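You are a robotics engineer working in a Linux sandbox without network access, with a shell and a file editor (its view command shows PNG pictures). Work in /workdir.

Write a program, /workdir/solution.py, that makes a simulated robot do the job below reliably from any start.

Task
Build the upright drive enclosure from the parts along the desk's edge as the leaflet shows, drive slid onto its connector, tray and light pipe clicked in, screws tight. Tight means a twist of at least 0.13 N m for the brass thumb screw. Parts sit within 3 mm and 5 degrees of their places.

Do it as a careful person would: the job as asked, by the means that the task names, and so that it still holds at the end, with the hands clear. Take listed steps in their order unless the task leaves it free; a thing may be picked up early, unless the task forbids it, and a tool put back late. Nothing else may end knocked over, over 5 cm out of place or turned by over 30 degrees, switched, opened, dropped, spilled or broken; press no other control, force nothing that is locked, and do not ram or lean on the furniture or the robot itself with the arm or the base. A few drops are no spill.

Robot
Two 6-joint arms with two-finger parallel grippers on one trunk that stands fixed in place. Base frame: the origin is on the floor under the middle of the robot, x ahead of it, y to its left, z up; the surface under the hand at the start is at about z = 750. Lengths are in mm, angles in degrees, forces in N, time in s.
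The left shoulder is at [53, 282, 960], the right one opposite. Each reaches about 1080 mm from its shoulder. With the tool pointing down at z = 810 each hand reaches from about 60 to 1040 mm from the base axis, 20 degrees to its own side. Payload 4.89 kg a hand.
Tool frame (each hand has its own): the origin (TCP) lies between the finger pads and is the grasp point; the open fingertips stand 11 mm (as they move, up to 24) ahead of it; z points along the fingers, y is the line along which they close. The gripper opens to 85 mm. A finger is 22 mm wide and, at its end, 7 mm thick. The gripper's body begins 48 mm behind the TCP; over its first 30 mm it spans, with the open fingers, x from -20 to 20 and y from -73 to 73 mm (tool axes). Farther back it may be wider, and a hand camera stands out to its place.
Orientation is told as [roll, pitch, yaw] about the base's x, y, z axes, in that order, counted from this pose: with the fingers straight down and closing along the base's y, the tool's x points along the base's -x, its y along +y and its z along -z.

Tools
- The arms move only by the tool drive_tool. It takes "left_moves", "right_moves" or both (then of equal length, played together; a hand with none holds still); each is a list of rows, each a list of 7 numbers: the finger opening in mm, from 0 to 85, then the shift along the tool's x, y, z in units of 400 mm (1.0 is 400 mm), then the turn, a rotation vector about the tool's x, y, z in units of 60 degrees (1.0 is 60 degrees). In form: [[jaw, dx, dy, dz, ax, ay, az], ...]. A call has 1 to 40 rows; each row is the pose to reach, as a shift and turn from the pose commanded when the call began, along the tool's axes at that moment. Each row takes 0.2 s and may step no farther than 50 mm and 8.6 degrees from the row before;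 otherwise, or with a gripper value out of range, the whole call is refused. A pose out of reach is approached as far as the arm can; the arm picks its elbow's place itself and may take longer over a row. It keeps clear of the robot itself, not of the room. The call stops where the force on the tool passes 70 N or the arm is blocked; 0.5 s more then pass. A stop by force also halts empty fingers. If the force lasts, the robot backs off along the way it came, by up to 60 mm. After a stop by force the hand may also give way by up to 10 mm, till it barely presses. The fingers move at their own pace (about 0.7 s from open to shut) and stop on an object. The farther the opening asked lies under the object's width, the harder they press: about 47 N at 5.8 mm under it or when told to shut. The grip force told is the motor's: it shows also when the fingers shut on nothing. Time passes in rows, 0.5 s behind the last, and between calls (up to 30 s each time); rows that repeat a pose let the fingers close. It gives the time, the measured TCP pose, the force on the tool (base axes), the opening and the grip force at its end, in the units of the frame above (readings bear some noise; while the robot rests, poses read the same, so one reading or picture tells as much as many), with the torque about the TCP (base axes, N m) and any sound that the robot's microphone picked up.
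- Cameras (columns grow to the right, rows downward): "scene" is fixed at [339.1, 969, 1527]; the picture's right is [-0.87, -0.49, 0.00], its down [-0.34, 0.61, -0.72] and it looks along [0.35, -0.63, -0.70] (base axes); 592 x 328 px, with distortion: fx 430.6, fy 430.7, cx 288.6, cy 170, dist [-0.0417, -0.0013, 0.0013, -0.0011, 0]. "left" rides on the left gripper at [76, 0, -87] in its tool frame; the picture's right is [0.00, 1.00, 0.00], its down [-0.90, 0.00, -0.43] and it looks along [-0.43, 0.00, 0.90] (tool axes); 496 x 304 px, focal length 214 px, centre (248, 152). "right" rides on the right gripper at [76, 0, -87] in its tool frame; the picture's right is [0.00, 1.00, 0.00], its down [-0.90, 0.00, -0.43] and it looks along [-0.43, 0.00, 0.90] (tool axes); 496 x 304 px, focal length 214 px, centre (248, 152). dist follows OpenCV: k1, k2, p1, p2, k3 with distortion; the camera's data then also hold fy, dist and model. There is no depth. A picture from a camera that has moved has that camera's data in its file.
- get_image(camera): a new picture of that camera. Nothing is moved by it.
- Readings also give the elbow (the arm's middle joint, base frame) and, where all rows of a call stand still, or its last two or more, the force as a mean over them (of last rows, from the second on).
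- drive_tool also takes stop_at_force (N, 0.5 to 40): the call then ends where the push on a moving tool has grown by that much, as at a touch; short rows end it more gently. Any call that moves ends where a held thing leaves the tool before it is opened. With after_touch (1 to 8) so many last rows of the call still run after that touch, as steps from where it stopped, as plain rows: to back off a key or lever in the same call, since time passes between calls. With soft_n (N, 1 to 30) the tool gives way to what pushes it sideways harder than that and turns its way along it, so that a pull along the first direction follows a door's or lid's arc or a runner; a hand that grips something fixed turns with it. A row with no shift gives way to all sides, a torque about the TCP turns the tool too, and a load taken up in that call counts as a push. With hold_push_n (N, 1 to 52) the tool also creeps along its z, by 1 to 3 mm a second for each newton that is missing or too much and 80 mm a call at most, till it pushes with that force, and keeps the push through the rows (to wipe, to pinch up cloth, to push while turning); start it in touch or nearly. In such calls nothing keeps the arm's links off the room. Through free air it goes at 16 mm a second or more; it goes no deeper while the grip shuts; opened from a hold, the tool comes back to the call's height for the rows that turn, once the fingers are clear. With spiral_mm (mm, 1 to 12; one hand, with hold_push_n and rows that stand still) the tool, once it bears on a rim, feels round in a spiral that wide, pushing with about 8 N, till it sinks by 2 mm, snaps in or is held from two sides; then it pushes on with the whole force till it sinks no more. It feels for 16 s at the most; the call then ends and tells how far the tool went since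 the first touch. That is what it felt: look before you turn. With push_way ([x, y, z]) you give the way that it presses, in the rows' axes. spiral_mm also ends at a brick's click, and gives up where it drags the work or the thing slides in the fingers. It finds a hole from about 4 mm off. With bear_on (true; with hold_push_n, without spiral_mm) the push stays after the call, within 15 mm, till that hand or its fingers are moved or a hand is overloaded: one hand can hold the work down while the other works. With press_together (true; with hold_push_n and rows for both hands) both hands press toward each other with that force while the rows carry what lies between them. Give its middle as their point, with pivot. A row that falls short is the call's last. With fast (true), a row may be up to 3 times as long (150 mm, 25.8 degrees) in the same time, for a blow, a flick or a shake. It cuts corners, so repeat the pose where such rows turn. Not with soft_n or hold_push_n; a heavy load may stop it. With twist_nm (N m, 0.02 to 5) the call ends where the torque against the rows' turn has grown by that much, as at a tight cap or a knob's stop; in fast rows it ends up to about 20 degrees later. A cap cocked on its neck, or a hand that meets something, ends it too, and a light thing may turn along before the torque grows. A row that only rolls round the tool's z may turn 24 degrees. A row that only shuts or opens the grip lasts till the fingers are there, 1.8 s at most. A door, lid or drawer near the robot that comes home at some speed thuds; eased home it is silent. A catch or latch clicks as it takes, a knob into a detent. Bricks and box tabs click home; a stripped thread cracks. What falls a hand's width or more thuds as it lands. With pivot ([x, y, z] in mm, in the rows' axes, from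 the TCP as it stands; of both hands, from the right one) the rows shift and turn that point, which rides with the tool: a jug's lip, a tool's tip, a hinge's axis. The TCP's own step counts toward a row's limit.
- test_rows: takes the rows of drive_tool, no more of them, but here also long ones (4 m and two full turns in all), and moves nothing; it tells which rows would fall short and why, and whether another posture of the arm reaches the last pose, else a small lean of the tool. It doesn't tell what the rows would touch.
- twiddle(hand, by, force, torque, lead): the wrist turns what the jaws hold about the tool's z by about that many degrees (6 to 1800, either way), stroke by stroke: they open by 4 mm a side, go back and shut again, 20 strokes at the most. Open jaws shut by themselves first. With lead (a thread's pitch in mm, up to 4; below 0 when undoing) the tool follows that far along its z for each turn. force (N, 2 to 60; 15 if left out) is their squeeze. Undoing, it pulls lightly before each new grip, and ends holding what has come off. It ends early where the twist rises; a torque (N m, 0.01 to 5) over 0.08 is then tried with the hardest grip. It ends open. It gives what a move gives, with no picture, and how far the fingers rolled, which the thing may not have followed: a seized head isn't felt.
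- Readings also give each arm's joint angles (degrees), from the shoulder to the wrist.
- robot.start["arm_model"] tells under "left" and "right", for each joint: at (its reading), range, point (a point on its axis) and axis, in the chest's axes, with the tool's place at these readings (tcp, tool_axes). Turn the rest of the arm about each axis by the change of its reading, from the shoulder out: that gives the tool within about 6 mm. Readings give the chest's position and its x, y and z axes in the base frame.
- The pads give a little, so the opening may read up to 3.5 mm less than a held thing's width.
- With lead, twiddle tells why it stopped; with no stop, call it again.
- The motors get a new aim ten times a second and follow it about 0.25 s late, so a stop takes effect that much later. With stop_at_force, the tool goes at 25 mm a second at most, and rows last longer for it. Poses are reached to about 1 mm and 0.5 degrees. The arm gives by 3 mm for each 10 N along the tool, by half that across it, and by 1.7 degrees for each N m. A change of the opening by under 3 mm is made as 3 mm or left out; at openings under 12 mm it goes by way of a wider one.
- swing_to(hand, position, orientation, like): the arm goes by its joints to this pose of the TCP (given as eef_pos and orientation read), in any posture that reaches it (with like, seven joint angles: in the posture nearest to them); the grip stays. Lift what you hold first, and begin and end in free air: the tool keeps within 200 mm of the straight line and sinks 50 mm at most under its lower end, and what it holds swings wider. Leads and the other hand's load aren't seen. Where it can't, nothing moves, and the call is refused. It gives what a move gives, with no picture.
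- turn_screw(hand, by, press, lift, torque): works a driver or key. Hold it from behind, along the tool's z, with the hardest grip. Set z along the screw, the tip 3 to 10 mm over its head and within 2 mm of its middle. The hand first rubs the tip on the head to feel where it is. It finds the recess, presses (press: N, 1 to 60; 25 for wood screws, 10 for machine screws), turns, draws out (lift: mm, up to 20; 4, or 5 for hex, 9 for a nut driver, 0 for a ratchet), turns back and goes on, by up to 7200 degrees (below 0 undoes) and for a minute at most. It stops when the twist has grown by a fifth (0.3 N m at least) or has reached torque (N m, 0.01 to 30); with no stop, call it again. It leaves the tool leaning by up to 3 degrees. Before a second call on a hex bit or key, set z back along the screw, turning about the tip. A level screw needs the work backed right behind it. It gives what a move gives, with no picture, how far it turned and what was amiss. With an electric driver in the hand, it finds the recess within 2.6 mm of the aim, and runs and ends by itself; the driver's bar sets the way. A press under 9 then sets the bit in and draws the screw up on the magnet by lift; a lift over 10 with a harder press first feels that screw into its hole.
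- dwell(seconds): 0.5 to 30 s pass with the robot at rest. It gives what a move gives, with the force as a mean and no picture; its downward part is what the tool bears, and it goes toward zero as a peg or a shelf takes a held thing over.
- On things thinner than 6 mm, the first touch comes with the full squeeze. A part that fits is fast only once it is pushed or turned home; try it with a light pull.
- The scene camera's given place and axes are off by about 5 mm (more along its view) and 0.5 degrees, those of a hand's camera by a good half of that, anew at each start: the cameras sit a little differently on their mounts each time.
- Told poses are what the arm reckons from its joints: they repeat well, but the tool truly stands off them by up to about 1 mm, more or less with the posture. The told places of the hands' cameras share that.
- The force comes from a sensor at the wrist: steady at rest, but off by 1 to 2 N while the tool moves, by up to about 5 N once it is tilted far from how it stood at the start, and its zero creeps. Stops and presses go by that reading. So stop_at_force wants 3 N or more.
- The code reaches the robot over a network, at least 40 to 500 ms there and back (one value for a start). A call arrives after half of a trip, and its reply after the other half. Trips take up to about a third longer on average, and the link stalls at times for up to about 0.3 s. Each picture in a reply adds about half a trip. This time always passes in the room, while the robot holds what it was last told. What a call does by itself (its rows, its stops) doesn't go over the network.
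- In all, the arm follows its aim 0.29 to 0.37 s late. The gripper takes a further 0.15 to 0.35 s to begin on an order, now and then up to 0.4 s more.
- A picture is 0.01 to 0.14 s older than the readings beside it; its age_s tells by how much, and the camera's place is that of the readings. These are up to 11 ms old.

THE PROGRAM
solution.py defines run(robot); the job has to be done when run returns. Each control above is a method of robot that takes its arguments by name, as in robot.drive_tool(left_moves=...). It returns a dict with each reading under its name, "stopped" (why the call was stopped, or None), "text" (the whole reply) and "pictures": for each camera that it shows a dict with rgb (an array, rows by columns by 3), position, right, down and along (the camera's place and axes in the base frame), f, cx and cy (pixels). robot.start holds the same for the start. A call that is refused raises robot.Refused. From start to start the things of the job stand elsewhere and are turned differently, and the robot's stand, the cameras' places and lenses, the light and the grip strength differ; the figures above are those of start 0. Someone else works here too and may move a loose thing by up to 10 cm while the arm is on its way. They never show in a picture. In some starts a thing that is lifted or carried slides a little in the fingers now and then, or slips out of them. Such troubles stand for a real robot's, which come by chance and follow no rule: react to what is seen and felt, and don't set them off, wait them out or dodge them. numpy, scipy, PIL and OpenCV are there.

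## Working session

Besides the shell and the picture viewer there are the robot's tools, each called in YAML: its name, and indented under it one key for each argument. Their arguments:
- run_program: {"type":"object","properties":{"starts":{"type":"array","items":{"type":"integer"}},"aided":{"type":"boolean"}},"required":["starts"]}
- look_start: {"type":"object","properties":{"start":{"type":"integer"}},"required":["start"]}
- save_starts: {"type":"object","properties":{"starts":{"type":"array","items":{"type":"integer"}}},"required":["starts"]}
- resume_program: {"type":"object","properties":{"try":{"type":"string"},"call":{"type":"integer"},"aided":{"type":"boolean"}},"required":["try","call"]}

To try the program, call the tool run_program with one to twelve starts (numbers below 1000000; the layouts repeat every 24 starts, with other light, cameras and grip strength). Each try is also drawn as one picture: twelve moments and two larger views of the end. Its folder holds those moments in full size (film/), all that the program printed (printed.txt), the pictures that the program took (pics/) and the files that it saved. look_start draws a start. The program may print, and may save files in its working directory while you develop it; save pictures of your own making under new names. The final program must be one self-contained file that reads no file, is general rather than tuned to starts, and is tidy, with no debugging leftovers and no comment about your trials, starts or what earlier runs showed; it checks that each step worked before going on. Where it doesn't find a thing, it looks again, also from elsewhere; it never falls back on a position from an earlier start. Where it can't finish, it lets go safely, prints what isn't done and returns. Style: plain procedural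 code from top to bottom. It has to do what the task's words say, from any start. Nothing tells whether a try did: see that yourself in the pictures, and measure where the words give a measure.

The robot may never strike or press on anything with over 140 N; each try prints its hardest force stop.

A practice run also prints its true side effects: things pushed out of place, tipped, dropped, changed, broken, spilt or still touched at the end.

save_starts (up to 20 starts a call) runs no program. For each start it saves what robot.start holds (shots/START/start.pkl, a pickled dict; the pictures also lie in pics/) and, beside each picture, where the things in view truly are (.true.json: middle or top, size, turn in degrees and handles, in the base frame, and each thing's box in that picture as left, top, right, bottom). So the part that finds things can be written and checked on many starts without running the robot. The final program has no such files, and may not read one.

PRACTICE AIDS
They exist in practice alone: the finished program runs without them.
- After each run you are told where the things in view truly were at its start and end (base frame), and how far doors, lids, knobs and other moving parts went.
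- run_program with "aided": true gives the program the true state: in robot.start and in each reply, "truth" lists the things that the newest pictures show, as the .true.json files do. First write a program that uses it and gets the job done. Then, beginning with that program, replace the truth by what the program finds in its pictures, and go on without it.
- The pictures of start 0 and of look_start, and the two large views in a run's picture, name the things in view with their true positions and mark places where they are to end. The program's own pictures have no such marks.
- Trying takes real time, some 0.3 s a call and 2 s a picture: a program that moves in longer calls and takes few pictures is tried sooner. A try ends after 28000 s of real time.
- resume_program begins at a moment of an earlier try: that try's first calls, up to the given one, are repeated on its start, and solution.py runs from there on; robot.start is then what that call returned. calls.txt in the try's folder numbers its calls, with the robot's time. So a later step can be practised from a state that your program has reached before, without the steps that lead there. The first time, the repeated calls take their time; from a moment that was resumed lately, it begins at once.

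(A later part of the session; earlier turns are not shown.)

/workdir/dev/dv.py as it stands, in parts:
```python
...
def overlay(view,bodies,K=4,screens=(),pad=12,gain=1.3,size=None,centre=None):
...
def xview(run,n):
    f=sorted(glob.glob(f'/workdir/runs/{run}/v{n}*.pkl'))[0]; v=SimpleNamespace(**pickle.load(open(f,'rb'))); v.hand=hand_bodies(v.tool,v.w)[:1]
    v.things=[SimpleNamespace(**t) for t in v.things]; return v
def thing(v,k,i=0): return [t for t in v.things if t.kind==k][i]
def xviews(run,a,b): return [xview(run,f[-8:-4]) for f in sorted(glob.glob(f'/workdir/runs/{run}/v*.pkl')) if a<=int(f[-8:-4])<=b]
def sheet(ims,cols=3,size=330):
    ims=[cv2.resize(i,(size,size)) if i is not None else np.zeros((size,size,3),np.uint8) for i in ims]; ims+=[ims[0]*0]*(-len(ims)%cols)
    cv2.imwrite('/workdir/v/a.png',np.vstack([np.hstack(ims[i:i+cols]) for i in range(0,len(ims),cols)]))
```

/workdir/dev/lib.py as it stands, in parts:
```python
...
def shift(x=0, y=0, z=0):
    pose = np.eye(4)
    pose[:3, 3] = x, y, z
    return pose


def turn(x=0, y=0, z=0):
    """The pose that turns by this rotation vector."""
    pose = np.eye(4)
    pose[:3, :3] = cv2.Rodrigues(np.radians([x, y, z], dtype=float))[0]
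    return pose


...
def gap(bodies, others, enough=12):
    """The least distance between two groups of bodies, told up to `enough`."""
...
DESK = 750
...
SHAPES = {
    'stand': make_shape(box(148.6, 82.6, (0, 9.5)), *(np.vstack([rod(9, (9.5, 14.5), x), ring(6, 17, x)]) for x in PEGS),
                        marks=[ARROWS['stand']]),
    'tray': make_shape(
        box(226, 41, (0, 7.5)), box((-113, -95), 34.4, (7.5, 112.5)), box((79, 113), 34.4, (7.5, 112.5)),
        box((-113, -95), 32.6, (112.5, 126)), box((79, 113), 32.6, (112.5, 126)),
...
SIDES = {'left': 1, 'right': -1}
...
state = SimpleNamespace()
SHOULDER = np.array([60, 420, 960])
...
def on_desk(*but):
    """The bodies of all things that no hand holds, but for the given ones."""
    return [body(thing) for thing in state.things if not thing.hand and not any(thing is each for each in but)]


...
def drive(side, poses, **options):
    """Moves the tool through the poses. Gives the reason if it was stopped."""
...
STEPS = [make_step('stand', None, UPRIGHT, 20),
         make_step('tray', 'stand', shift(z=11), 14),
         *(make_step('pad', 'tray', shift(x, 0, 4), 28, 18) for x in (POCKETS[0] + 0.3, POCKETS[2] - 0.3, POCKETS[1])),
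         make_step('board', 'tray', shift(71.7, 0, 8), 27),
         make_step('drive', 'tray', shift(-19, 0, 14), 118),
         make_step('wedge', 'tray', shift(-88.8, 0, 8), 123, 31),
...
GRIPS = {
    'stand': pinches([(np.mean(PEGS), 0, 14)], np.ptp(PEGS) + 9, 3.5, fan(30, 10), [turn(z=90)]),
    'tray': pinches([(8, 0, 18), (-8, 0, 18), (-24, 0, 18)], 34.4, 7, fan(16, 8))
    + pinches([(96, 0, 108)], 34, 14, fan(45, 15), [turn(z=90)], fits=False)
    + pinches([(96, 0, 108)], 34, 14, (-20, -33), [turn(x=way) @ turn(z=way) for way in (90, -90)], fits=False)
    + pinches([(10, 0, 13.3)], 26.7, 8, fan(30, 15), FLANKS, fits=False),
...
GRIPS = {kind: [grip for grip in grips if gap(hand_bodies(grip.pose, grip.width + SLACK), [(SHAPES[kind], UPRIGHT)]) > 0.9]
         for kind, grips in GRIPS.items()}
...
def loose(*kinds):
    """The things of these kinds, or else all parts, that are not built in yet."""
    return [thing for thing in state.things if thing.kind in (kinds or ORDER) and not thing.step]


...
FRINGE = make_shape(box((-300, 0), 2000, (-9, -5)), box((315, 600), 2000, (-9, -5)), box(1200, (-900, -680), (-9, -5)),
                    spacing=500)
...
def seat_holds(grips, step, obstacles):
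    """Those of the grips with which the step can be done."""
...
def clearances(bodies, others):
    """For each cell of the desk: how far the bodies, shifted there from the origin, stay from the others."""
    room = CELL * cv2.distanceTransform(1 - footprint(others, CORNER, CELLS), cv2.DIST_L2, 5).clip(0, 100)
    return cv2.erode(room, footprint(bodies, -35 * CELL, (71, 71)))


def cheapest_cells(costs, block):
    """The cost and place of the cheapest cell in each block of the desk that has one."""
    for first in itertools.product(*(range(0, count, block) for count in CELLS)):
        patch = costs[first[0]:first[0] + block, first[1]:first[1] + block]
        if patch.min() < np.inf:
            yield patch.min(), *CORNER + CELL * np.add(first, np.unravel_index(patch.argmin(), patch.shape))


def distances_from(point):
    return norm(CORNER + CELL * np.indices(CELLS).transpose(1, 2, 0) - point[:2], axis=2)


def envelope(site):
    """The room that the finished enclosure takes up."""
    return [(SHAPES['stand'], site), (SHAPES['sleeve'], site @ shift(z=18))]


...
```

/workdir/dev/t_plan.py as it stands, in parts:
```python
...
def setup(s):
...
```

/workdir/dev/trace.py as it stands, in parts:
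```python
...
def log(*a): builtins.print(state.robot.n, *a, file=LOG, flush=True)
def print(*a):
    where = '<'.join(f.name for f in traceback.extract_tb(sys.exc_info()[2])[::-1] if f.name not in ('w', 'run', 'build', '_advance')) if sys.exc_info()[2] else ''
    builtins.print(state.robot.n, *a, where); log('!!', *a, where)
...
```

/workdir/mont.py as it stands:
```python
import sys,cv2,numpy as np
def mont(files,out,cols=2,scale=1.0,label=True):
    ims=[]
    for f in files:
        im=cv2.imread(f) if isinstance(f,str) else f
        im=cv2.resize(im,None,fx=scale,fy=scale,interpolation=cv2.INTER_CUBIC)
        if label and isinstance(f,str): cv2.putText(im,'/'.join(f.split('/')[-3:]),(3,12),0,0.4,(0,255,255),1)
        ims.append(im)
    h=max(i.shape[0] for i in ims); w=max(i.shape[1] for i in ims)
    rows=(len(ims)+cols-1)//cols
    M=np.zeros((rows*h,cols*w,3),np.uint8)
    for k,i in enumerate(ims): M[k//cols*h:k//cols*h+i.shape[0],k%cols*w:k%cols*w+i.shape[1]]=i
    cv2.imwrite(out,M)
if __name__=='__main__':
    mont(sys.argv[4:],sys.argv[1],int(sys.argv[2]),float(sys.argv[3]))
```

```bash
cd /workdir
dev/lg 035_start0 470 495 'connect|misfit|track|!!|MOVE|confirm' | grep -v "settle\|travel" | cut -c1-180; grep -n "passed\|70 N\|blocked" runs/035_start0/log.txt | cut -c1-260; dev/lg 035_start0 600 735 'misfit|track|!!|MOVE|confirm|inhand|stop|STOCK' | cut -c1-200
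```

```text
471 confirm drive True [-0.3 -0.1 -0.6 -0. -0.1 0.2] 0.57 [-0.3 -0.4 -0.9 -0. -0.1 0.1] 0.58 [-0.5 0.6 -0.6 -0. -0. 0.5] 0.61
473 . connect>grasp>feel l 8 [861.1 16.2 867.2] [0.1 -10.0 -89.6] F [-0.7 -0.1 0.2] w 38.0
474 . connect>grasp>set_jaws l 4 [861.1 16.2 867.3] [0.1 -10.0 -89.6] F [-0.8 -0.2 0.5] w 26.0
475 . finish>connect>press l 10 hold=8 [861.7 15.8 867.3] [0.0 -9.9 -89.7] F [-2.1 8.3 1.7] w 26.0
476 . finish>connect>press l 10 hold=8 [861.8 15.8 867.3] [0.0 -9.9 -89.7] F [-1.7 8.1 1.7] w 26.0
477 . finish>connect>press l 10 hold=12 [862.2 15.3 867.5] [-0.1 -9.8 -89.8] F [-3.1 13.5 3.5] w 26.0
478 . finish>connect>press l 10 hold=17 [862.3 14.0 867.8] [-0.1 -9.6 -89.8] F [-2.9 16.5 4.1] w 26.0
479 . finish>connect>press l 10 hold=22 [862.7 13.3 867.4] [-0.2 -9.8 -89.7] F [-4.3 21.9 6.3] w 26.0
480 . finish>connect>press l 10 hold=27 [862.7 11.4 867.3] [0.0 -9.7 -89.7] F [-3.0 26.2 7.1] w 26.0
481 . finish>connect>press l 10 hold=33 [863.2 9.3 867.5] [0.0 -9.7 -89.7] F [-5.1 31.6 9.8] w 26.0
482 . finish>connect>press l 10 hold=39 [863.7 6.1 867.1] [0.0 -9.8 -89.6] F [-4.7 35.7 11.1] w 26.0 heard: snap
483 . finish>connect>press l 8 hold=1 [862.2 8.8 867.2] [0.3 -10.9 -89.6] F [1.0 1.1 3.0] w 26.0
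484 . finish>connect>press l 8 hold=1 [861.9 9.2 867.2] [0.3 -10.9 -89.6] F [1.3 0.6 3.2] w 26.0
485 . connect>let_go>set_jaws l 4 [861.3 8.6 865.7] [0.1 -11.6 -89.5] F [-1.1 -0.1 0.2] w 38.4
486 . finish>connect>let_go l 6 [861.7 17.7 909.7] [0.1 -11.6 -89.6] F [-1.0 -0.4 0.0] w 38.4
487 . connect>let_go>set_jaws r 4 [862.4 -145.6 890.7] [-0.1 0.3 90.0] F [-0.6 0.2 -1.0] w 46.8
488 . finish>connect>let_go r 6 [861.9 -143.1 935.2] [0.0 -0.1 90.0] F [-0.6 0.1 -1.3] w 46.8
488 MOVE wedge : wedge (762.2 -280.5 753.6 yaw 89.9 up [ 0. -0.]) right z [-0.5 0. -0.9] at [ 6.6 0. 117.4] 
495 track tray 0.75 moved [-2.6 0.2 0.3 -0. -0. -0.7] (862.6 -45.8 759.9 yaw -90.0 up [0. 0.]) TRUE-mid [-0.6 0.7 0.1] yaw -90 tilt 0
692:729   . <genexpr>>put_down>feel r 13 [717.1, 9.0, 795.7] [-0.2, 55.6, 149.6] F [-0.6, -1.6, 1.0] w 0.0 stops so far: 1, the hardest at 72 N stopped in row 1 (right hand): the force on the tool passed its limit at 72 N (the readings are from after the stop)
603 . fit_in>sink>feel l 12 [861.8 2.7 890.9] [0.1 -30.3 -90.0] F [-0.8 0.2 -1.8] w 40.4 stop 12: force
606 . misfit>inspect>travel l 1 [861.4 25.2 929.8] [0.1 -30.3 -90.0] F [-0.8 -0.9 0.2] w 52.8
607 . misfit>inspect>travel l 17 [848.5 -37.3 945.8] [7.7 12.9 -179.4] F [-1.5 0.2 -0.2] w 84.8
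609 . misfit>inspect>travel l 33 [836.1 -31.0 940.3] [-15.9 -25.7 3.5] F [0.0 -0.3 0.9] w 84.8
610 track tray 0.72 moved [-0.4 0.4 0.3 0.3 0. 0. ] (862.3 -45.0 760.4 yaw -89.9 up [0. 0.2]) TRUE-mid [-0.1 -0. -0.4] yaw -90 tilt 0
610 misfit sleeve [ 0. -0.1 0.2 0.1 0. -0.1] ['.78' '.78'] [ 0. -0.1 0.2 0.1 0. -0.1] 0.78 TRUE-mid [-0.1 -0. 0.6] yaw -90 tilt 0
610 MOVE screw : screw (709.1 -170.1 758.4 yaw -6.3 up [-90. 0.]) right z [-1. 0. -0.] at [16.4 0. 7. ] -> (732.2 -4.4 759.8 yaw 120.0 up [-90. 0.])
616 track screw 0.38 moved [-1. 0.8 0.2 -0.4 -0. -0. ] (709.4 -169.3 759.4 yaw -8.5 up [-90. -0.]) TRUE-mid [10.1 -1.7 0.6] yaw 81 tilt 90
618 confirm screw True [-0.1 -0.1 -0.1 -0. -0. -0. ] 0.40 [-0.2 -0.3 -0.1 -0. -0. 0.3] 0.41 [-0.1 -0.1 -0. -0. -0. -0.1] 0.37
632 inhand screw [ 0.1 -0. 0.2 0. 0. 0. ] 0.26 [-0.4 -0. 1. 0. -0.2 0. ] 0.31 TRUE-mid [-5. 9.4 0.7] yaw -150 tilt 91
636 . <genexpr>>put_down>feel r 14 [728.6 1.8 776.3] [-0.1 -0.3 119.9] F [-0.5 -0.2 0.1] w 19.2 stop 12: force
638 MOVE screw : screw (732.2 -4.4 759.8 yaw -123.4 up [90. 0.]) left z [-0.8 0. -0.6] at [18.3 0. 14.9] -> (732.0 0.0 761.0 yaw 0.0 up [0. 0.])
645 track screw 0.32 moved [0. 0. 0. 0. 0. 0.] (732.2 -4.4 759.8 yaw -123.4 up [90. 0.]) TRUE-mid [-6. 9. 0.2] yaw -150 tilt 90
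645 !! Setback: the screw is not where it was. track<track<inspect<pick_up<advance<advance<<genexpr>
683 STOCK 669 leaflet [861. 579. 750.] parts holder [ 762. -235. 750.] drive holder [735. 217. 750.] rail holder [802. -10. 750.] screw [ 856. -272. 761.] pipe [ 706. -268. 757.] screw [726.
683 MOVE screw : screw (726.3 5.8 759.3 yaw -47.4 up [-90. 0.]) left z [-1. 0. -0.] at [16.4 0. 7. ] -> (732.2 0.4 759.8 yaw -120.0 up [-90. 0.])
690 track screw 0.49 moved [ 0.2 -0.4 -0.2 0. -0. -0. ] (725.9 5.8 759.1 yaw -56.2 up [-90. 0.]) TRUE-mid [-0.2 -0.4 0.9] yaw -150 tilt 90
692 confirm screw True [ 0.1 0. 0. -0. -0. 0. ] 0.39 [ 0.2 0.1 0. -0. -0. 0.1] 0.37 [ 0. -0. -0. -0. -0. 0.] 0.46
699 inhand screw [-0.5 0. -0.3 -0. 0. 0. ] 0.32 [-1.5 0. 0.6 -0. 0.9 0. ] 0.40 TRUE-mid [ 0.2 -1. 1. ] yaw 151 tilt 90
701 . <genexpr>>put_down>feel l 14 [729.0 -5.6 775.4] [-0.2 -0.3 -120.1] F [-1.8 -0.6 0.4] w 19.2 stop 12: force
703 MOVE screw : screw (732.2 0.4 759.8 yaw -3.4 up [90. 0.]) right z [-0.8 0. -0.6] at [18.3 0. 14.9] -> (732.0 0.0 761.0 yaw 0.0 up [0. 0.])
710 track screw 0.42 moved [-0.6 -0.3 0.6 0. 0. 0. ] (732.2 -0.2 759.2 yaw 63.0 up [90. -0.]) TRUE-mid [0.1 0.6 0.8] yaw 151 tilt 90
712 confirm screw True [-0.1 0. -0. 0. -0. 0. ] 0.67 [-0.4 -0.2 0.1 0. -0. 0.7] 0.68 [-0. 0.1 -0.1 -0. 0. 0. ] 0.52
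719 inhand screw [-0. -0. -0. -0. 0. -0.] 0.02 [-1.9 0. -1.1 -0. 0. 0. ] 0.09 TRUE-mid [ -0.6 0.3 -24.8] yaw -135 tilt 0
720 . put_down>line_up>settle r 3 [716.5 8.6 800.2] [0.6 54.5 150.4] F [0.5 -1.2 -2.8] w 0.0 stop 1: the held thing left the tool
729 . <genexpr>>put_down>feel r 13 [717.1 9.0 795.7] [-0.2 55.6 149.6] F [-0.6 -1.6 1.0] w 0.0 stops so far: 1 the hardest at 72 N stop 1: the force on the tool passed its limit at 72 N (the
730 . <genexpr>>put_down>travel r 6 [717.3 9.8 798.4] [0.0 54.6 149.9] F [0.1 -1.1 -3.0] w 0.0 stops so far: 1 the hardest at 72 N
730 !! Setback: the screw has left the hand. check_grip<look_past<put_down<advance<advance<<genexpr>
731 . free_hands>let_go>set_jaws l 4 [449.8 470.2 1079.8] [0.0 -0.3 -0.1] F [-2.0 -0.5 0.2] w 42.8 stops so far: 1 the hardest at 72 N
732 . _run_code>free_hands>let_go l 6 [449.6 470.0 1124.8] [0.0 -0.3 -0.1] F [-2.0 -0.1 0.3] w 42.8 stops so far: 1 the hardest at 72 N
733 . free_hands>let_go>set_jaws r 4 [717.2 9.8 798.3] [0.0 54.6 149.9] F [0.2 -1.1 -2.7] w 12.0 stops so far: 1 the hardest at 72 N
734 . _run_code>free_hands>let_go r 6 [685.1 27.6 824.3] [0.0 54.6 150.0] F [0.5 -1.1 -3.0] w 12.0 stops so far: 1 the hardest at 72 N
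735 . free_hands>rest>travel l 6 [449.3 469.9 1080.1] [0.0 -0.3 -0.1] F [-1.9 -0.8 -0.3] w 42.8 stops so far: 1 the hardest at 72 N
```

```bash
cd /workdir && dev/lg 035_start2 330 523 'misfit |track|!!|MOVE|inhand|stop|level_pad>press' | cut -c1-175; dev/lg 035_start7 50 66 'track|confirm|!!|MOVE|set_jaws|feel' | cut -c1-175;  dev/lg 035_start9 295 311 'track|confirm|!!|MOVE|set_jaws|feel' | cut -c1-175
```

```text
335 track tray 0.61 moved [-0.5 -0.1 0.1 -0. 0.1 -0. ] (724.3 100.9 760.1 yaw -89.9 up [-0. 0.1]) TRUE-mid [-0.1 0.1 -0.1] yaw -90 tilt 0
335 misfit pad [-0.8 0.3 1. -0.6 -7.7 0.3] ['.58' '.72'] [-0.8 0.3 1. -0.6 -7.7 0.3] 0.72 TRUE-mid [-0.2 -0.6 1.9] yaw 0 tilt 9
346 . finish>level_pad>press l 8 hold=4 [724.9 160.6 798.9] [0.0 7.8 -89.9] F [-1.4 0.2 4.4] w 0.0
353 track tray 0.59 moved [-0.5 -0.4 0.2 -0.1 0.1 0.3] (723.9 101.4 760.3 yaw -89.6 up [-0.1 0.1]) TRUE-mid [ 0.2 -0.3 -0.3] yaw -90 tilt 0
353 misfit pad [-0.4 0.4 -0.1 -0. -0. -0. ] ['.65' '.69'] [ 5.3 0.5 -0.8 -2. -0.2 0.3] 0.69 TRUE-mid [ 0.6 0.9 -0.4] yaw 0 tilt 0
362 . finish>level_pad>press l 8 hold=4 [724.0 160.6 798.8] [-0.1 8.0 -89.5] F [-1.1 -0.1 4.1] w 0.0
363 MOVE pad : pad (938.1 360.0 749.8 yaw 7.7 up [-0. -0.]) left z [ 0.1 0. -1. ] at [ 0.6 0. 31.4] 
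368 track tray 0.55 moved [ 0.2 0.1 -0.3 -0. -0.1 0. ] (723.9 101.2 759.9 yaw -89.6 up [-0. 0.]) TRUE-mid [ 0.1 -0.1 0.1] yaw -90 tilt 0
372 track pad 0.78 moved [-0.2 -0.6 0.2 0. -0. 1.1] (938.0 359.4 750.0 yaw 8.8 up [0. 0.]) TRUE-mid [-0. -0.4 -0. ] yaw 99 tilt 0
379 . <genexpr>>fit_in>travel l 35 [724.9 59.7 828.6] [0.1 -7.6 -89.3] F [0.2 -0.2 0.2] w 0.0 stop 35: the held thing left the tool
379 !! Setback: the left arm was stopped on its way. travel<fit_in<advance<advance<<genexpr>
420 MOVE pad : pad (945.8 254.4 749.5 yaw 39.9 up [0. 0.]) left z [ 0.1 0. -1. ] at [ 0.6 0. 31.4] 
427 track tray 0.54 moved [ 0.1 -0.2 -0. -0. -0. -0. ] (723.8 101.1 759.9 yaw -89.6 up [-0. 0.]) TRUE-mid [ 0.3 -0. 0.1] yaw -90 tilt 0
431 track pad 0.81 moved [-0.5 -0.1 0.5 0. -0. -0.4] (945.5 254.0 750.0 yaw 39.5 up [0. 0.]) TRUE-mid [ 0.5 0. -0. ] yaw -141 tilt 0
439 inhand pad [ 0.2 -0. 0.1 0. -0. -0. ] 0.47 [ 0.3 -0. -0. 0. -0.2 -0. ] 0.50 TRUE-mid [-0.3 0.3 0.2] yaw -179 tilt 0
458 track tray 0.46 moved [-0.3 -0.1 0.6 0. -0. -0. ] (723.7 101.3 760.4 yaw -89.6 up [0. 0.1]) TRUE-mid [ 0.3 -0.3 -0.4] yaw -90 tilt 0
458 misfit pad [17.5 0.2 1.5 -0.4 9.5 -0. ] ['.25' '.26'] [-0.5 0.2 1.5 -0.4 9.5 -0. ] 0.51 TRUE-mid [-0. 3.4 6.6] yaw -179 tilt 54
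466 . level_pad>poke>feel l 7 [724.3 48.9 804.9] [0.2 -16.2 -89.6] F [-0.6 -1.1 0.8] w 0.0 stop 7: force
467 . finish>level_pad>press l 8 hold=4 [724.1 49.1 804.6] [0.4 -16.4 -89.6] F [-0.2 -4.3 4.0] w 0.0
475 track tray 0.45 moved [ 0. 0.1 -0.3 0. 0.1 -0. ] (723.8 101.3 760.2 yaw -89.6 up [-0. 0.1]) TRUE-mid [ 0.2 -0.3 -0.2] yaw -90 tilt 0
475 misfit pad [17.2 1.4 2.3 -1.3 3.4 0. ] ['.10' '.34'] [5. 1.4 2.3 0.7 1.8 0.1] 0.58 TRUE-mid [ 1.9 -16.6 3.9] yaw -179 tilt 180
479 . level_pad>poke>feel l 6 [724.1 50.0 803.9] [0.0 -15.7 -89.6] F [0.1 -0.1 1.0] w 0.0 stop 6: force
480 . finish>level_pad>press l 8 hold=4 [724.2 50.0 803.8] [0.0 -15.7 -89.6] F [-0.4 -0.1 3.1] w 0.0
488 track tray 0.45 moved [-0.4 0.2 -0. -0. 0. 0.3] (724.0 101.7 760.2 yaw -89.3 up [-0.1 0. ]) TRUE-mid [ 0. -0.6 -0.2] yaw -89 tilt 0
488 misfit pad [17.4 1.2 2.8 1. 2.3 0.2] ['.08' '.30'] [-0.6 1.2 2.8 1. 2.3 0.2] 0.53 TRUE-mid [ 1.5 -17. 3.9] yaw -179 tilt 180
499 . level_pad>poke>feel l 7 [724.5 50.0 803.7] [0.0 -15.9 -89.2] F [0.3 0.0 1.2] w 0.0 stop 7: force
500 . finish>level_pad>press l 8 hold=4 [724.5 50.1 803.6] [0.0 -15.9 -89.2] F [-0.1 -0.1 2.6] w 0.0
508 track tray 0.43 moved [ 0.8 -0.3 0.2 -0. -0. -0. ] (723.7 100.9 760.4 yaw -89.4 up [-0. 0.]) TRUE-mid [ 0.3 0.1 -0.4] yaw -89 tilt 0
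508 misfit pad [17.4 1.3 1.7 -0.5 0.8 0.1] ['.02' '.29'] [-0.6 1.3 1.7 -0.5 0.8 0.1] 0.60 TRUE-mid [ 1.9 -17.2 3.6] yaw -179 tilt 180
519 . level_pad>poke>feel l 6 [723.8 49.9 803.8] [0.0 -16.0 -89.6] F [0.0 0.1 1.7] w 0.0 stop 6: force
520 . finish>level_pad>press l 8 hold=4 [723.7 50.1 803.7] [0.0 -16.0 -89.6] F [-0.1 0.3 3.2] w 0.0
522 !! Setback: the pad does not drop into its pocket. level_pad<finish<advance<advance<<genexpr>
51 . <genexpr>>put_down>feel r 13 [744.3 -364.2 785.2] [0.2 0.0 0.2] F [-0.4 1.0 1.4] w 12.2 stop 12: force
52 . put_down>let_go>set_jaws r 4 [743.7 -363.7 785.5] [0.2 0.1 0.2] F [0.4 0.2 0.8] w 23.6
53 MOVE stand : stand (847.1 60.5 749.7 yaw 88.4 up [ 0.3 -0.3]) left z [ 0. 0. -1.] at [-10.5 -0. 29.6] 
59 track stand 0.71 moved [-0.1 -0.8 -0.4 0.4 0.1 -0. ] (847.9 60.4 749.3 yaw 88.4 up [0.1 0.1]) TRUE-mid [0. 0.6 0.2] yaw 88 tilt 0
61 confirm stand True [ 0.1 -0. -0.3 -0.1 0.2 0.1] 0.74 [ 0.1 -0. -0.3 -0.1 0.2 0.2] 0.74 [ 0. -0. -0.1 -0. 0.1 0.1] 0.71
63 . pick_up>grasp>feel l 8 [847.6 49.4 779.1] [0.1 0.1 -1.3] F [-0.2 0.3 0.5] w 72.6
66 . pick_up>grasp>set_jaws l 4 [847.5 49.1 783.4] [0.1 0.1 -1.3] F [-1.9 0.8 9.6] w 0.0
66 !! Setback: the jaws did not shut squarely on the stand. grasp<pick_up<advance<advance<<genexpr>
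295 MOVE pad : pad (590.0 220.3 748.7 yaw -8.3 up [-0. 0.]) left z [ 0. 0. -1.] at [-0. 0. 30.1] 
300 track tray 0.66 moved [-0.2 0.2 -0.1 0.1 0.1 0. ] (783.7 75.8 760.2 yaw -119.7 up [0.1 0. ]) TRUE-mid [-0.7 0.2 -0.2] yaw -120 tilt 0
304 track pad 0.73 moved [ 0.6 -0.1 2.3 0. 0. -0.1] (590.5 220.1 751.0 yaw -8.4 up [-0. 0.]) TRUE-mid [ 0.5 0.9 -1. ] yaw 172 tilt 0
306 confirm pad True [-0.3 0.4 -0.3 -0. -0. 0. ] 0.80 [-0.2 0.4 -0.7 0. 0. 0.1] 0.82 [-0. 0.2 -0.2 0. 0. 0. ] 0.69
308 . pick_up>grasp>feel l 8 [590.0 219.8 780.7] [0.0 0.0 -8.4] F [0.6 0.1 -0.5] w 36.3
311 . pick_up>grasp>set_jaws l 4 [590.4 220.5 783.8] [0.0 0.0 -8.4] F [0.7 0.0 -0.4] w 0.0 stop 2: the held thing left the tool
311 !! Setback: the jaws did not shut squarely on the pad. grasp<pick_up<advance<advance<<genexpr>
```

```bash
cd /workdir
grep STOCK runs/035_start7/log.txt | grep -o "stand \[[^]]*\]"; cat > /tmp/q.py <<'E'
from t_plan import *
v=xviews('035_start6',40,46)[0]; setup(6); state.things=v.things
for t in state.things: t.step=None
fixed = [*on_desk(*loose()), (FRINGE, shift(state.front + 6))]
stretch = sum((distances_from(SHOULDER * (1, sign, 1)) - 860).clip(0) / 12 for sign in SIDES.values())
for yaw in range(0,180,15):
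    costs=np.where((clearances(envelope(turn(z=yaw)), fixed) > 3)&(stretch<16), stretch, np.inf)
    for c,x,y in sorted(cheapest_cells(costs,12))[:4]:
        state.site=shift(x,y,DESK)@turn(z=yaw); o=[]
        for state.spare in 11,8,5: o.append(','.join(dict.fromkeys(st.kind for st in STEPS if not any(seat_holds(GRIPS[st.kind],st,[])))))
        print(yaw,x,y,round(c,1),round(gap(envelope(state.site), on_desk(*loose())),1),o)
E
dev/py /tmp/q.py
```

```text
stand [847.  60. 750.]
stand [817.  17. 750.]
45 876 -124 10.7 -1.1 ['drive,screw', 'drive,screw', 'drive,screw']
45 876 -128 10.8 1.6 ['drive,screw', 'drive,screw', 'drive,screw']
45 880 108 11.1 3.6 ['drive,screw', 'drive,screw', 'drive,screw']
45 880 116 11.2 2.9 ['drive,screw', 'drive,screw', 'drive,screw']
60 864 116 8.9 1.2 ['screw', 'screw', '']
60 864 -124 9.2 -0.4 ['drive,screw', 'drive,screw', 'drive,screw']
60 860 -132 9.3 0.2 ['drive,screw', 'drive,screw', 'drive,screw']
60 872 112 9.9 8.5 ['drive,screw', 'drive,screw', 'screw']
75 864 80 8.3 5.1 ['', '', '']
75 852 124 8.4 4.3 ['', '', '']
75 864 -108 8.7 1.9 ['drive,screw', 'drive,screw', 'drive,screw']
75 860 -128 9.1 3.1 ['drive,screw', 'drive,screw', 'drive,screw']
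90 720 -44 0.0 2.8 ['', '', '']
90 740 -44 0.0 2.8 ['', '', '']
90 856 0 6.7 1.2 ['', '', '']
90 856 20 6.7 1.2 ['', '', '']
105 856 20 6.7 2.3 ['screw', 'screw', 'screw']
105 860 4 7.3 1.9 ['screw', 'screw', 'screw']
105 864 68 8.2 3.1 ['drive,screw', 'drive,screw', 'drive,screw']
105 872 -32 9.1 3.6 ['screw', 'screw', 'screw']
120 872 -4 9.0 2.2 ['drive,screw', 'drive,screw', 'drive,screw']
120 876 20 9.7 3.6 ['drive,screw', 'drive,screw', 'drive,screw']
120 884 0 10.8 10.8 ['drive,screw', 'drive,screw', 'drive,screw']
120 884 20 10.8 9.5 ['drive,screw', 'drive,screw', 'drive,screw']
135 884 0 10.8 1.3 ['drive,screw', 'drive,screw', 'drive,screw']
135 892 20 12.0 3.7 ['drive,screw', 'drive,screw', 'drive,screw']
135 876 -228 15.2 4.9 ['screw', 'screw', 'screw']
135 884 -220 15.3 8.0 ['screw', 'screw', 'screw']
```

```bash
cd /workdir && cat > dev/stats.py <<'E'
import re,glob,sys,collections,numpy as np
D=collections.defaultdict(list)
for r in sys.argv[1:]:
  for f in glob.glob(f'/workdir/runs/{r}_*/log.txt'):
    for l in open(f):
        if m:=re.match(r'\d+\s+track (\w+(?: holder)?) ([\d.]+) .*up \[\s*(\S+)\s+(\S+)\s*\]\)(?: TRUE-mid \[(.*)\])?',l):
            e=np.array(m[5].split(),float) if m[5] else np.zeros(3)
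            D['track '+m[1]+(' lying' if abs(float(m[3]))+abs(float(m[4]))>45 else '')].append((float(m[2]),np.hypot(*e[:2]),e[2]))
        if m:=re.match(r'\d+\s+inhand (\w+).*?\] ([\d.]+) .*?\] ([\d.]+)',l): D['inhand '+m[1]].append((float(m[2]),float(m[3])-float(m[2]),0))
        if m:=re.match(r'\d+\s+misfit (\w+) \[(.*?)\].*\] ([\d.]+) ',l): e=np.array(m[2].split(),float); D['misfit '+m[1]].append((float(m[3]),np.hypot(*e[:2]),e[2]))
for k,v in sorted(D.items()):
    v=np.array(v); print(k,len(v),*(np.percentile(v[:,i],[0,10,50,100] if i==0 else [50,90,100] if i==1 else [0,10,50,90,100]).round(2 if i==0 or 'inh' in k else 1).tolist() for i in range(3-('inh' in k))))
E
python3 dev/stats.py 035; grep -h "MOVE.*holder" runs/035_*/log.txt | cut -c1-200; cat > /tmp/q.py <<'E'
from dv import *
V=xviews('035_start0',612,618)+xviews('035_start0',705,712); ims=[]
for v in V:
    P=thing(xview('035_start0','0618' if int(v.name)<700 else '0712'),'screw',1).pose
    ims.append(overlay(v,[(SHAPES['screw'],P)],pad=30,size=(330,330),centre=P[:3,3]))
sheet(ims)
E
dev/py /tmp/q.py
```

```text
inhand board 9 [0.5, 0.54, 0.57, 0.63] [0.01, 0.06, 0.09]
inhand drive 9 [0.47, 0.48, 0.58, 0.67] [0.0, 0.01, 0.01]
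inhand pad 34 [0.0, 0.0, 0.43, 0.81] [0.05, 0.14, 0.27]
inhand parts 1 [0.89, 0.89, 0.89, 0.89] [0.0, 0.0, 0.0]
inhand pipe 12 [0.34, 0.36, 0.49, 0.67] [0.01, 0.04, 0.05]
inhand rail 12 [0.64, 0.66, 0.8, 0.86] [0.02, 0.06, 0.06]
inhand screw 27 [0.02, 0.44, 0.6, 0.71] [0.06, 0.1, 0.12]
inhand sleeve 16 [0.1, 0.33, 0.68, 0.76] [0.01, 0.2, 0.64]
inhand stand 10 [0.65, 0.68, 0.7, 0.75] [0.0, 0.01, 0.01]
inhand tray 24 [0.38, 0.42, 0.56, 0.72] [0.0, 0.1, 0.16]
inhand wedge 9 [0.63, 0.63, 0.68, 0.74] [0.03, 0.05, 0.05]
misfit board 9 [0.49, 0.51, 0.57, 0.61] [0.6, 1.1, 1.2] [-0.1, -0.0, 0.0, 0.1, 0.2]
misfit drive 10 [0.55, 0.57, 0.63, 0.72] [0.7, 0.9, 1.5] [-0.3, -0.3, -0.2, -0.2, -0.1]
misfit pad 37 [0.51, 0.59, 0.76, 0.85] [0.4, 8.2, 17.5] [-0.6, -0.4, -0.2, 1.6, 2.8]
misfit pipe 9 [0.44, 0.52, 0.56, 0.69] [0.2, 0.5, 0.6] [0.3, 0.4, 0.5, 0.6, 0.6]
misfit rail 9 [0.76, 0.78, 0.84, 0.87] [0.3, 0.8, 1.5] [-0.8, -0.7, -0.4, -0.3, -0.1]
misfit sleeve 9 [0.74, 0.74, 0.78, 0.85] [0.1, 0.3, 0.4] [-0.1, -0.0, 0.0, 0.1, 0.2]
misfit wedge 9 [0.62, 0.67, 0.71, 0.83] [0.4, 0.5, 0.7] [-0.5, -0.3, -0.1, 0.1, 0.8]
track board 9 [0.53, 0.54, 0.59, 0.64] [0.8, 1.3, 1.4] [-0.6, -0.6, -0.3, 0.2, 0.4]
track drive 27 [0.52, 0.55, 0.62, 0.73] [0.5, 0.9, 1.5] [-0.6, -0.2, 0.2, 0.6, 0.7]
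track pad 39 [0.7, 0.73, 0.78, 0.85] [0.5, 1.1, 1.4] [-1.0, -0.6, 0.0, 0.4, 0.8]
track parts holder 1 [0.88, 0.88, 0.88, 0.88] [0.0, 0.0, 0.0] [0.0, 0.0, 0.0, 0.0, 0.0]
track pipe lying 12 [0.59, 0.6, 0.7, 0.75] [0.7, 1.2, 1.2] [-1.2, -1.1, -0.6, 0.6, 0.6]
track rail 11 [0.54, 0.73, 0.75, 0.84] [0.5, 1.0, 1.7] [-0.3, 0.0, 0.4, 0.9, 4.2]
track rail lying 2 [0.71, 0.71, 0.71, 0.71] [0.4, 0.4, 0.4] [0.3, 0.3, 0.4, 0.6, 0.6]
track screw 24 [0.53, 0.61, 0.71, 0.78] [0.7, 1.2, 1.3] [-1.3, -0.8, -0.4, 0.7, 0.8]
track screw lying 4 [0.32, 0.34, 0.4, 0.49] [5.4, 10.6, 10.8] [0.2, 0.3, 0.7, 0.9, 0.9]
track sleeve 53 [0.68, 0.73, 0.77, 0.85] [0.6, 1.4, 1.9] [-0.9, -0.4, 0.3, 0.6, 0.9]
track stand 37 [0.56, 0.61, 0.66, 0.76] [0.7, 1.3, 1.6] [-0.5, -0.3, 0.1, 0.4, 0.9]
track tray 157 [0.43, 0.54, 0.62, 0.78] [0.6, 1.1, 2.4] [-1.3, -0.6, -0.2, 0.2, 0.5]
track tray lying 15 [0.56, 0.57, 0.61, 0.64] [0.6, 1.3, 1.7] [-0.1, 0.2, 0.5, 0.8, 0.8]
track wedge 9 [0.69, 0.72, 0.77, 0.85] [0.5, 0.6, 0.6] [-0.7, -0.3, 0.0, 0.2, 0.5]
734 MOVE pipe : parts holder (660.8 -185.9 750.0 yaw 89.9 up [0. 0.]) right z [ 0.  0. -1.] at [30.   0.  24.1] -> (632.0 -196.0 750.0 yaw 89.9 up [0. 0.])
```

View /workdir/v/a.png

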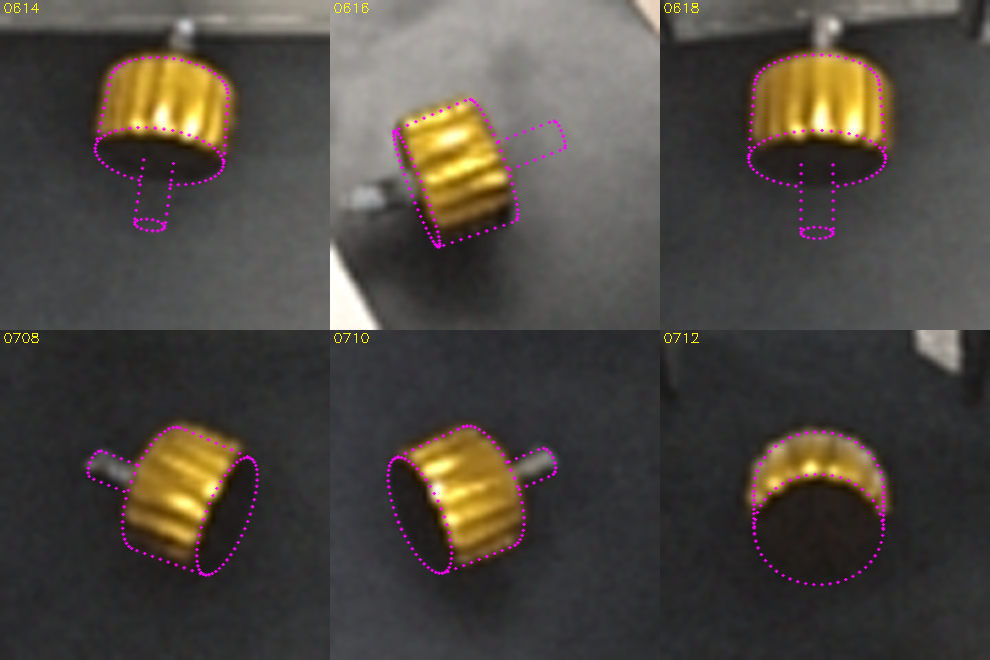

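```bash
cd /workdir && grep -H "track rail" runs/035_*/log.txt | grep "4\.2\]" | sed 's/  */ /g' | cut -c1-220; dev/lg 035_start2 46 110 'track|confirm|!!|MOVE|set_jaws|inhand|feel' | cut -c1-175; dev/lg 035_start3 480 600 'track rail|!!|MOVE|inhand rail|put_down>feel' | cut -c1-175;
```

```text
runs/035_start2/log.txt:87 track rail 0.80 moved [ 0. -0.1 0.3 -0. -0. -0. ] (758.5 67.1 749.8 yaw 89.8 up [ 0. -0.]) TRUE-mid [-0.5 -0.1 4.2] yaw 90 tilt 180
46 !! Setback: the right arm was stopped on its way. travel<put_down<advance<advance<<genexpr>
47 . free_hands>let_go>set_jaws r 4 [735.9 10.0 951.1] [-0.1 0.1 87.7] F [-0.1 0.3 0.5] w 12.2
83 MOVE stand : rail (758.5 67.1 749.4 yaw 89.8 up [ 0. -0.]) right z [ 0. 0. -1.] at [52. 0. 27.5] -> (792.0 -408.0 754.0 yaw 150.0 up [0. 0.])
87 track rail 0.80 moved [ 0. -0.1 0.3 -0. -0. -0. ] (758.5 67.1 749.8 yaw 89.8 up [ 0. -0.]) TRUE-mid [-0.5 -0.1 4.2] yaw 90 tilt 180
89 confirm rail True [-0.1 -0.1 -0.1 -0. -0. -0. ] 0.87 [-0.1 -0. -0.2 0. -0. -0. ] 0.88 [-0. -0.1 0. -0. -0. -0. ] 0.82
91 . pick_up>grasp>feel r 8 [757.9 15.5 777.2] [0.1 0.2 89.8] F [0.3 -0.1 0.5] w 23.7
97 . pick_up>grasp>set_jaws r 4 [758.6 14.7 777.2] [-0.2 -0.2 89.8] F [-0.3 0.5 0.7] w 12.2
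100 inhand rail [-0.2 -0.1 -0.1 0. 0. 0. ] 0.86 [-0.5 -0.1 0.3 0. 0. 0. ] 0.86 TRUE-mid [-0.6 0.6 3.2] yaw -30 tilt 180
103 . <genexpr>>put_down>feel r 14 [746.6 -381.0 777.2] [-0.3 -0.2 -30.0] F [-0.2 0.0 1.3] w 12.2 stop 13: force
104 . put_down>let_go>set_jaws r 4 [746.6 -381.0 777.2] [-0.2 -0.2 -30.0] F [-0.1 -0.1 0.5] w 25.0
105 MOVE stand : stand (921.9 58.7 749.4 yaw -91.8 up [-0.3 0.9]) left z [ 0. 0.2 -1. ] at [-10.5 -2.1 31.2] 
486 MOVE rail : rail (731.1 143.0 755.6 yaw -93.6 up [ 0. 90.]) right z [ 0. 1. -0.] at [ 30. -20.5 5. ] -> (799.0 -404.0 812.0 yaw 180.0 up [-90. 0.])
493 track rail 0.71 moved [-0.2 0.2 0.3 0. 0. -0. ] (730.8 143.2 755.7 yaw -93.5 up [-0. 90.]) TRUE-mid [ 0.2 -0.4 0.3] yaw 87 tilt 90
502 inhand rail [-0.4 -0.1 -0.1 -0. 0.2 0.1] 0.64 [-0.7 -0.1 0.3 -0. 0.3 0.1] 0.67 TRUE-mid [ 0.3 0. -0.4] yaw 38 tilt 90
504 . <genexpr>>put_down>feel r 14 [793.8 -424.2 842.1] [-93.6 89.9 176.7] F [0.6 3.4 -6.2] w 10.1 stop 11: force
506 MOVE rail : rail (799.0 -404.0 812.0 yaw -63.4 up [90. 0.]) right z [-0.5 0. -0.9] at [34.7 0. 29.7] 
518 track rail 0.71 moved [-0.6 -0.2 0.6 0.1 -0. 0. ] (798.4 -404.2 811.4 yaw 176.8 up [90. -0.]) TRUE-mid [-0.4 0.2 0.6] yaw 146 tilt 90
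531 inhand rail [-0.4 -0.1 0. 0. -0.4 0. ] 0.81 [-0.5 -0.1 0.2 0. -0.6 0. ] 0.84 TRUE-mid [ 0.3 -0.7 -0.8] yaw -105 tilt 1
552 MOVE sleeve : sleeve (876.0 388.0 750.0 yaw 120.0 up [0. 0.]) left z [ 0. 0. -1.] at [ -0. 0. 120.6] 
588 MOVE screw : screw (716.1 8.2 761.1 yaw -0.2 up [-0. -0.]) left z [ 0. 0. -1.] at [-0. 0. 26.4] 
```

```bash
cd /workdir && for s in 0 3 4 5 7 8 9 10 11; do echo -n "$s: "; grep -E "tighten|sink>press|click_home" runs/035_start$s/log.txt | grep -v let_go | sed -E 's/.*sink>press.*spir=.*/S/; s/.*sink>press.*//; s/.*tighten>press [lr] ([0-9]+) .*(stopped.*)/p\1!/; s/.*tighten>press [lr] ([0-9]+) .*/p\1/; s/.*fingers rolled: ([-0-9.]+).*/\1/; s/.*click_home.*hold=([0-9]+).*heard.*/c\1/; s/.*click_home.*//' | tr '\n' ' ' | tr -s ' '; echo; done; grep "tighten " runs/035_start3/log.txt | cut -c1-330 | head -3; grep -c "level_pad>press" runs/035_*/log.txt | cut -d: -f2 | tr '\n' ' '
```

```text
0:  c45 S p7 900.0 900.0 228.0 p7 900.0 900.0 228.0 c45 
3:  c30 p7 900.0 900.0 203.0 p8 890.0 900.0 203.0 c45 
4:  c30 p9 890.0 900.0 181.0 p7 900.0 900.0 227.0 c45 
5:  c45 p8 900.0 900.0 199.0 p8 890.0 900.0 224.0 c45 
7:  c45 S p8 900.0 900.0 200.0 p8 900.0 900.0 200.0 c30 
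8:  c30 p8 900.0 900.0 227.0 p7 900.0 900.0 226.0 c45 
9:  c30 S p8 900.0 900.0 202.0 S p7 890.0 900.0 227.0 S c30 
10:  c45 S p8 900.0 900.0 200.0 p7 900.0 900.0 225.0 c30 
11:  c30 S p8 900.0 900.0 204.0 p8 900.0 900.0 204.0 c45 
612   . <genexpr>>fit_in>tighten l 0 [841.5, 174.9, 917.3] [1.0, 0.0, -154.8] F [-0.8, -1.5, -0.4] w 29.2 fingers rolled: 900.0 strokes: 6
613   . <genexpr>>fit_in>tighten l 0 [841.9, 175.0, 916.5] [-0.1, -0.1, -155.3] F [0.0, -1.3, -0.6] w 29.2 fingers rolled: 900.0 strokes: 6
614   . <genexpr>>fit_in>tighten l 0 [841.3, 175.1, 916.3] [-0.4, 0.0, -16.1] F [-0.4, -1.1, -0.5] w 29.2 fingers rolled: 203.0 strokes: 4 stopped: the twist at the wrist rose to the torque asked for
3 3 3 3 6 3 3 3 0 3 3 4 
```

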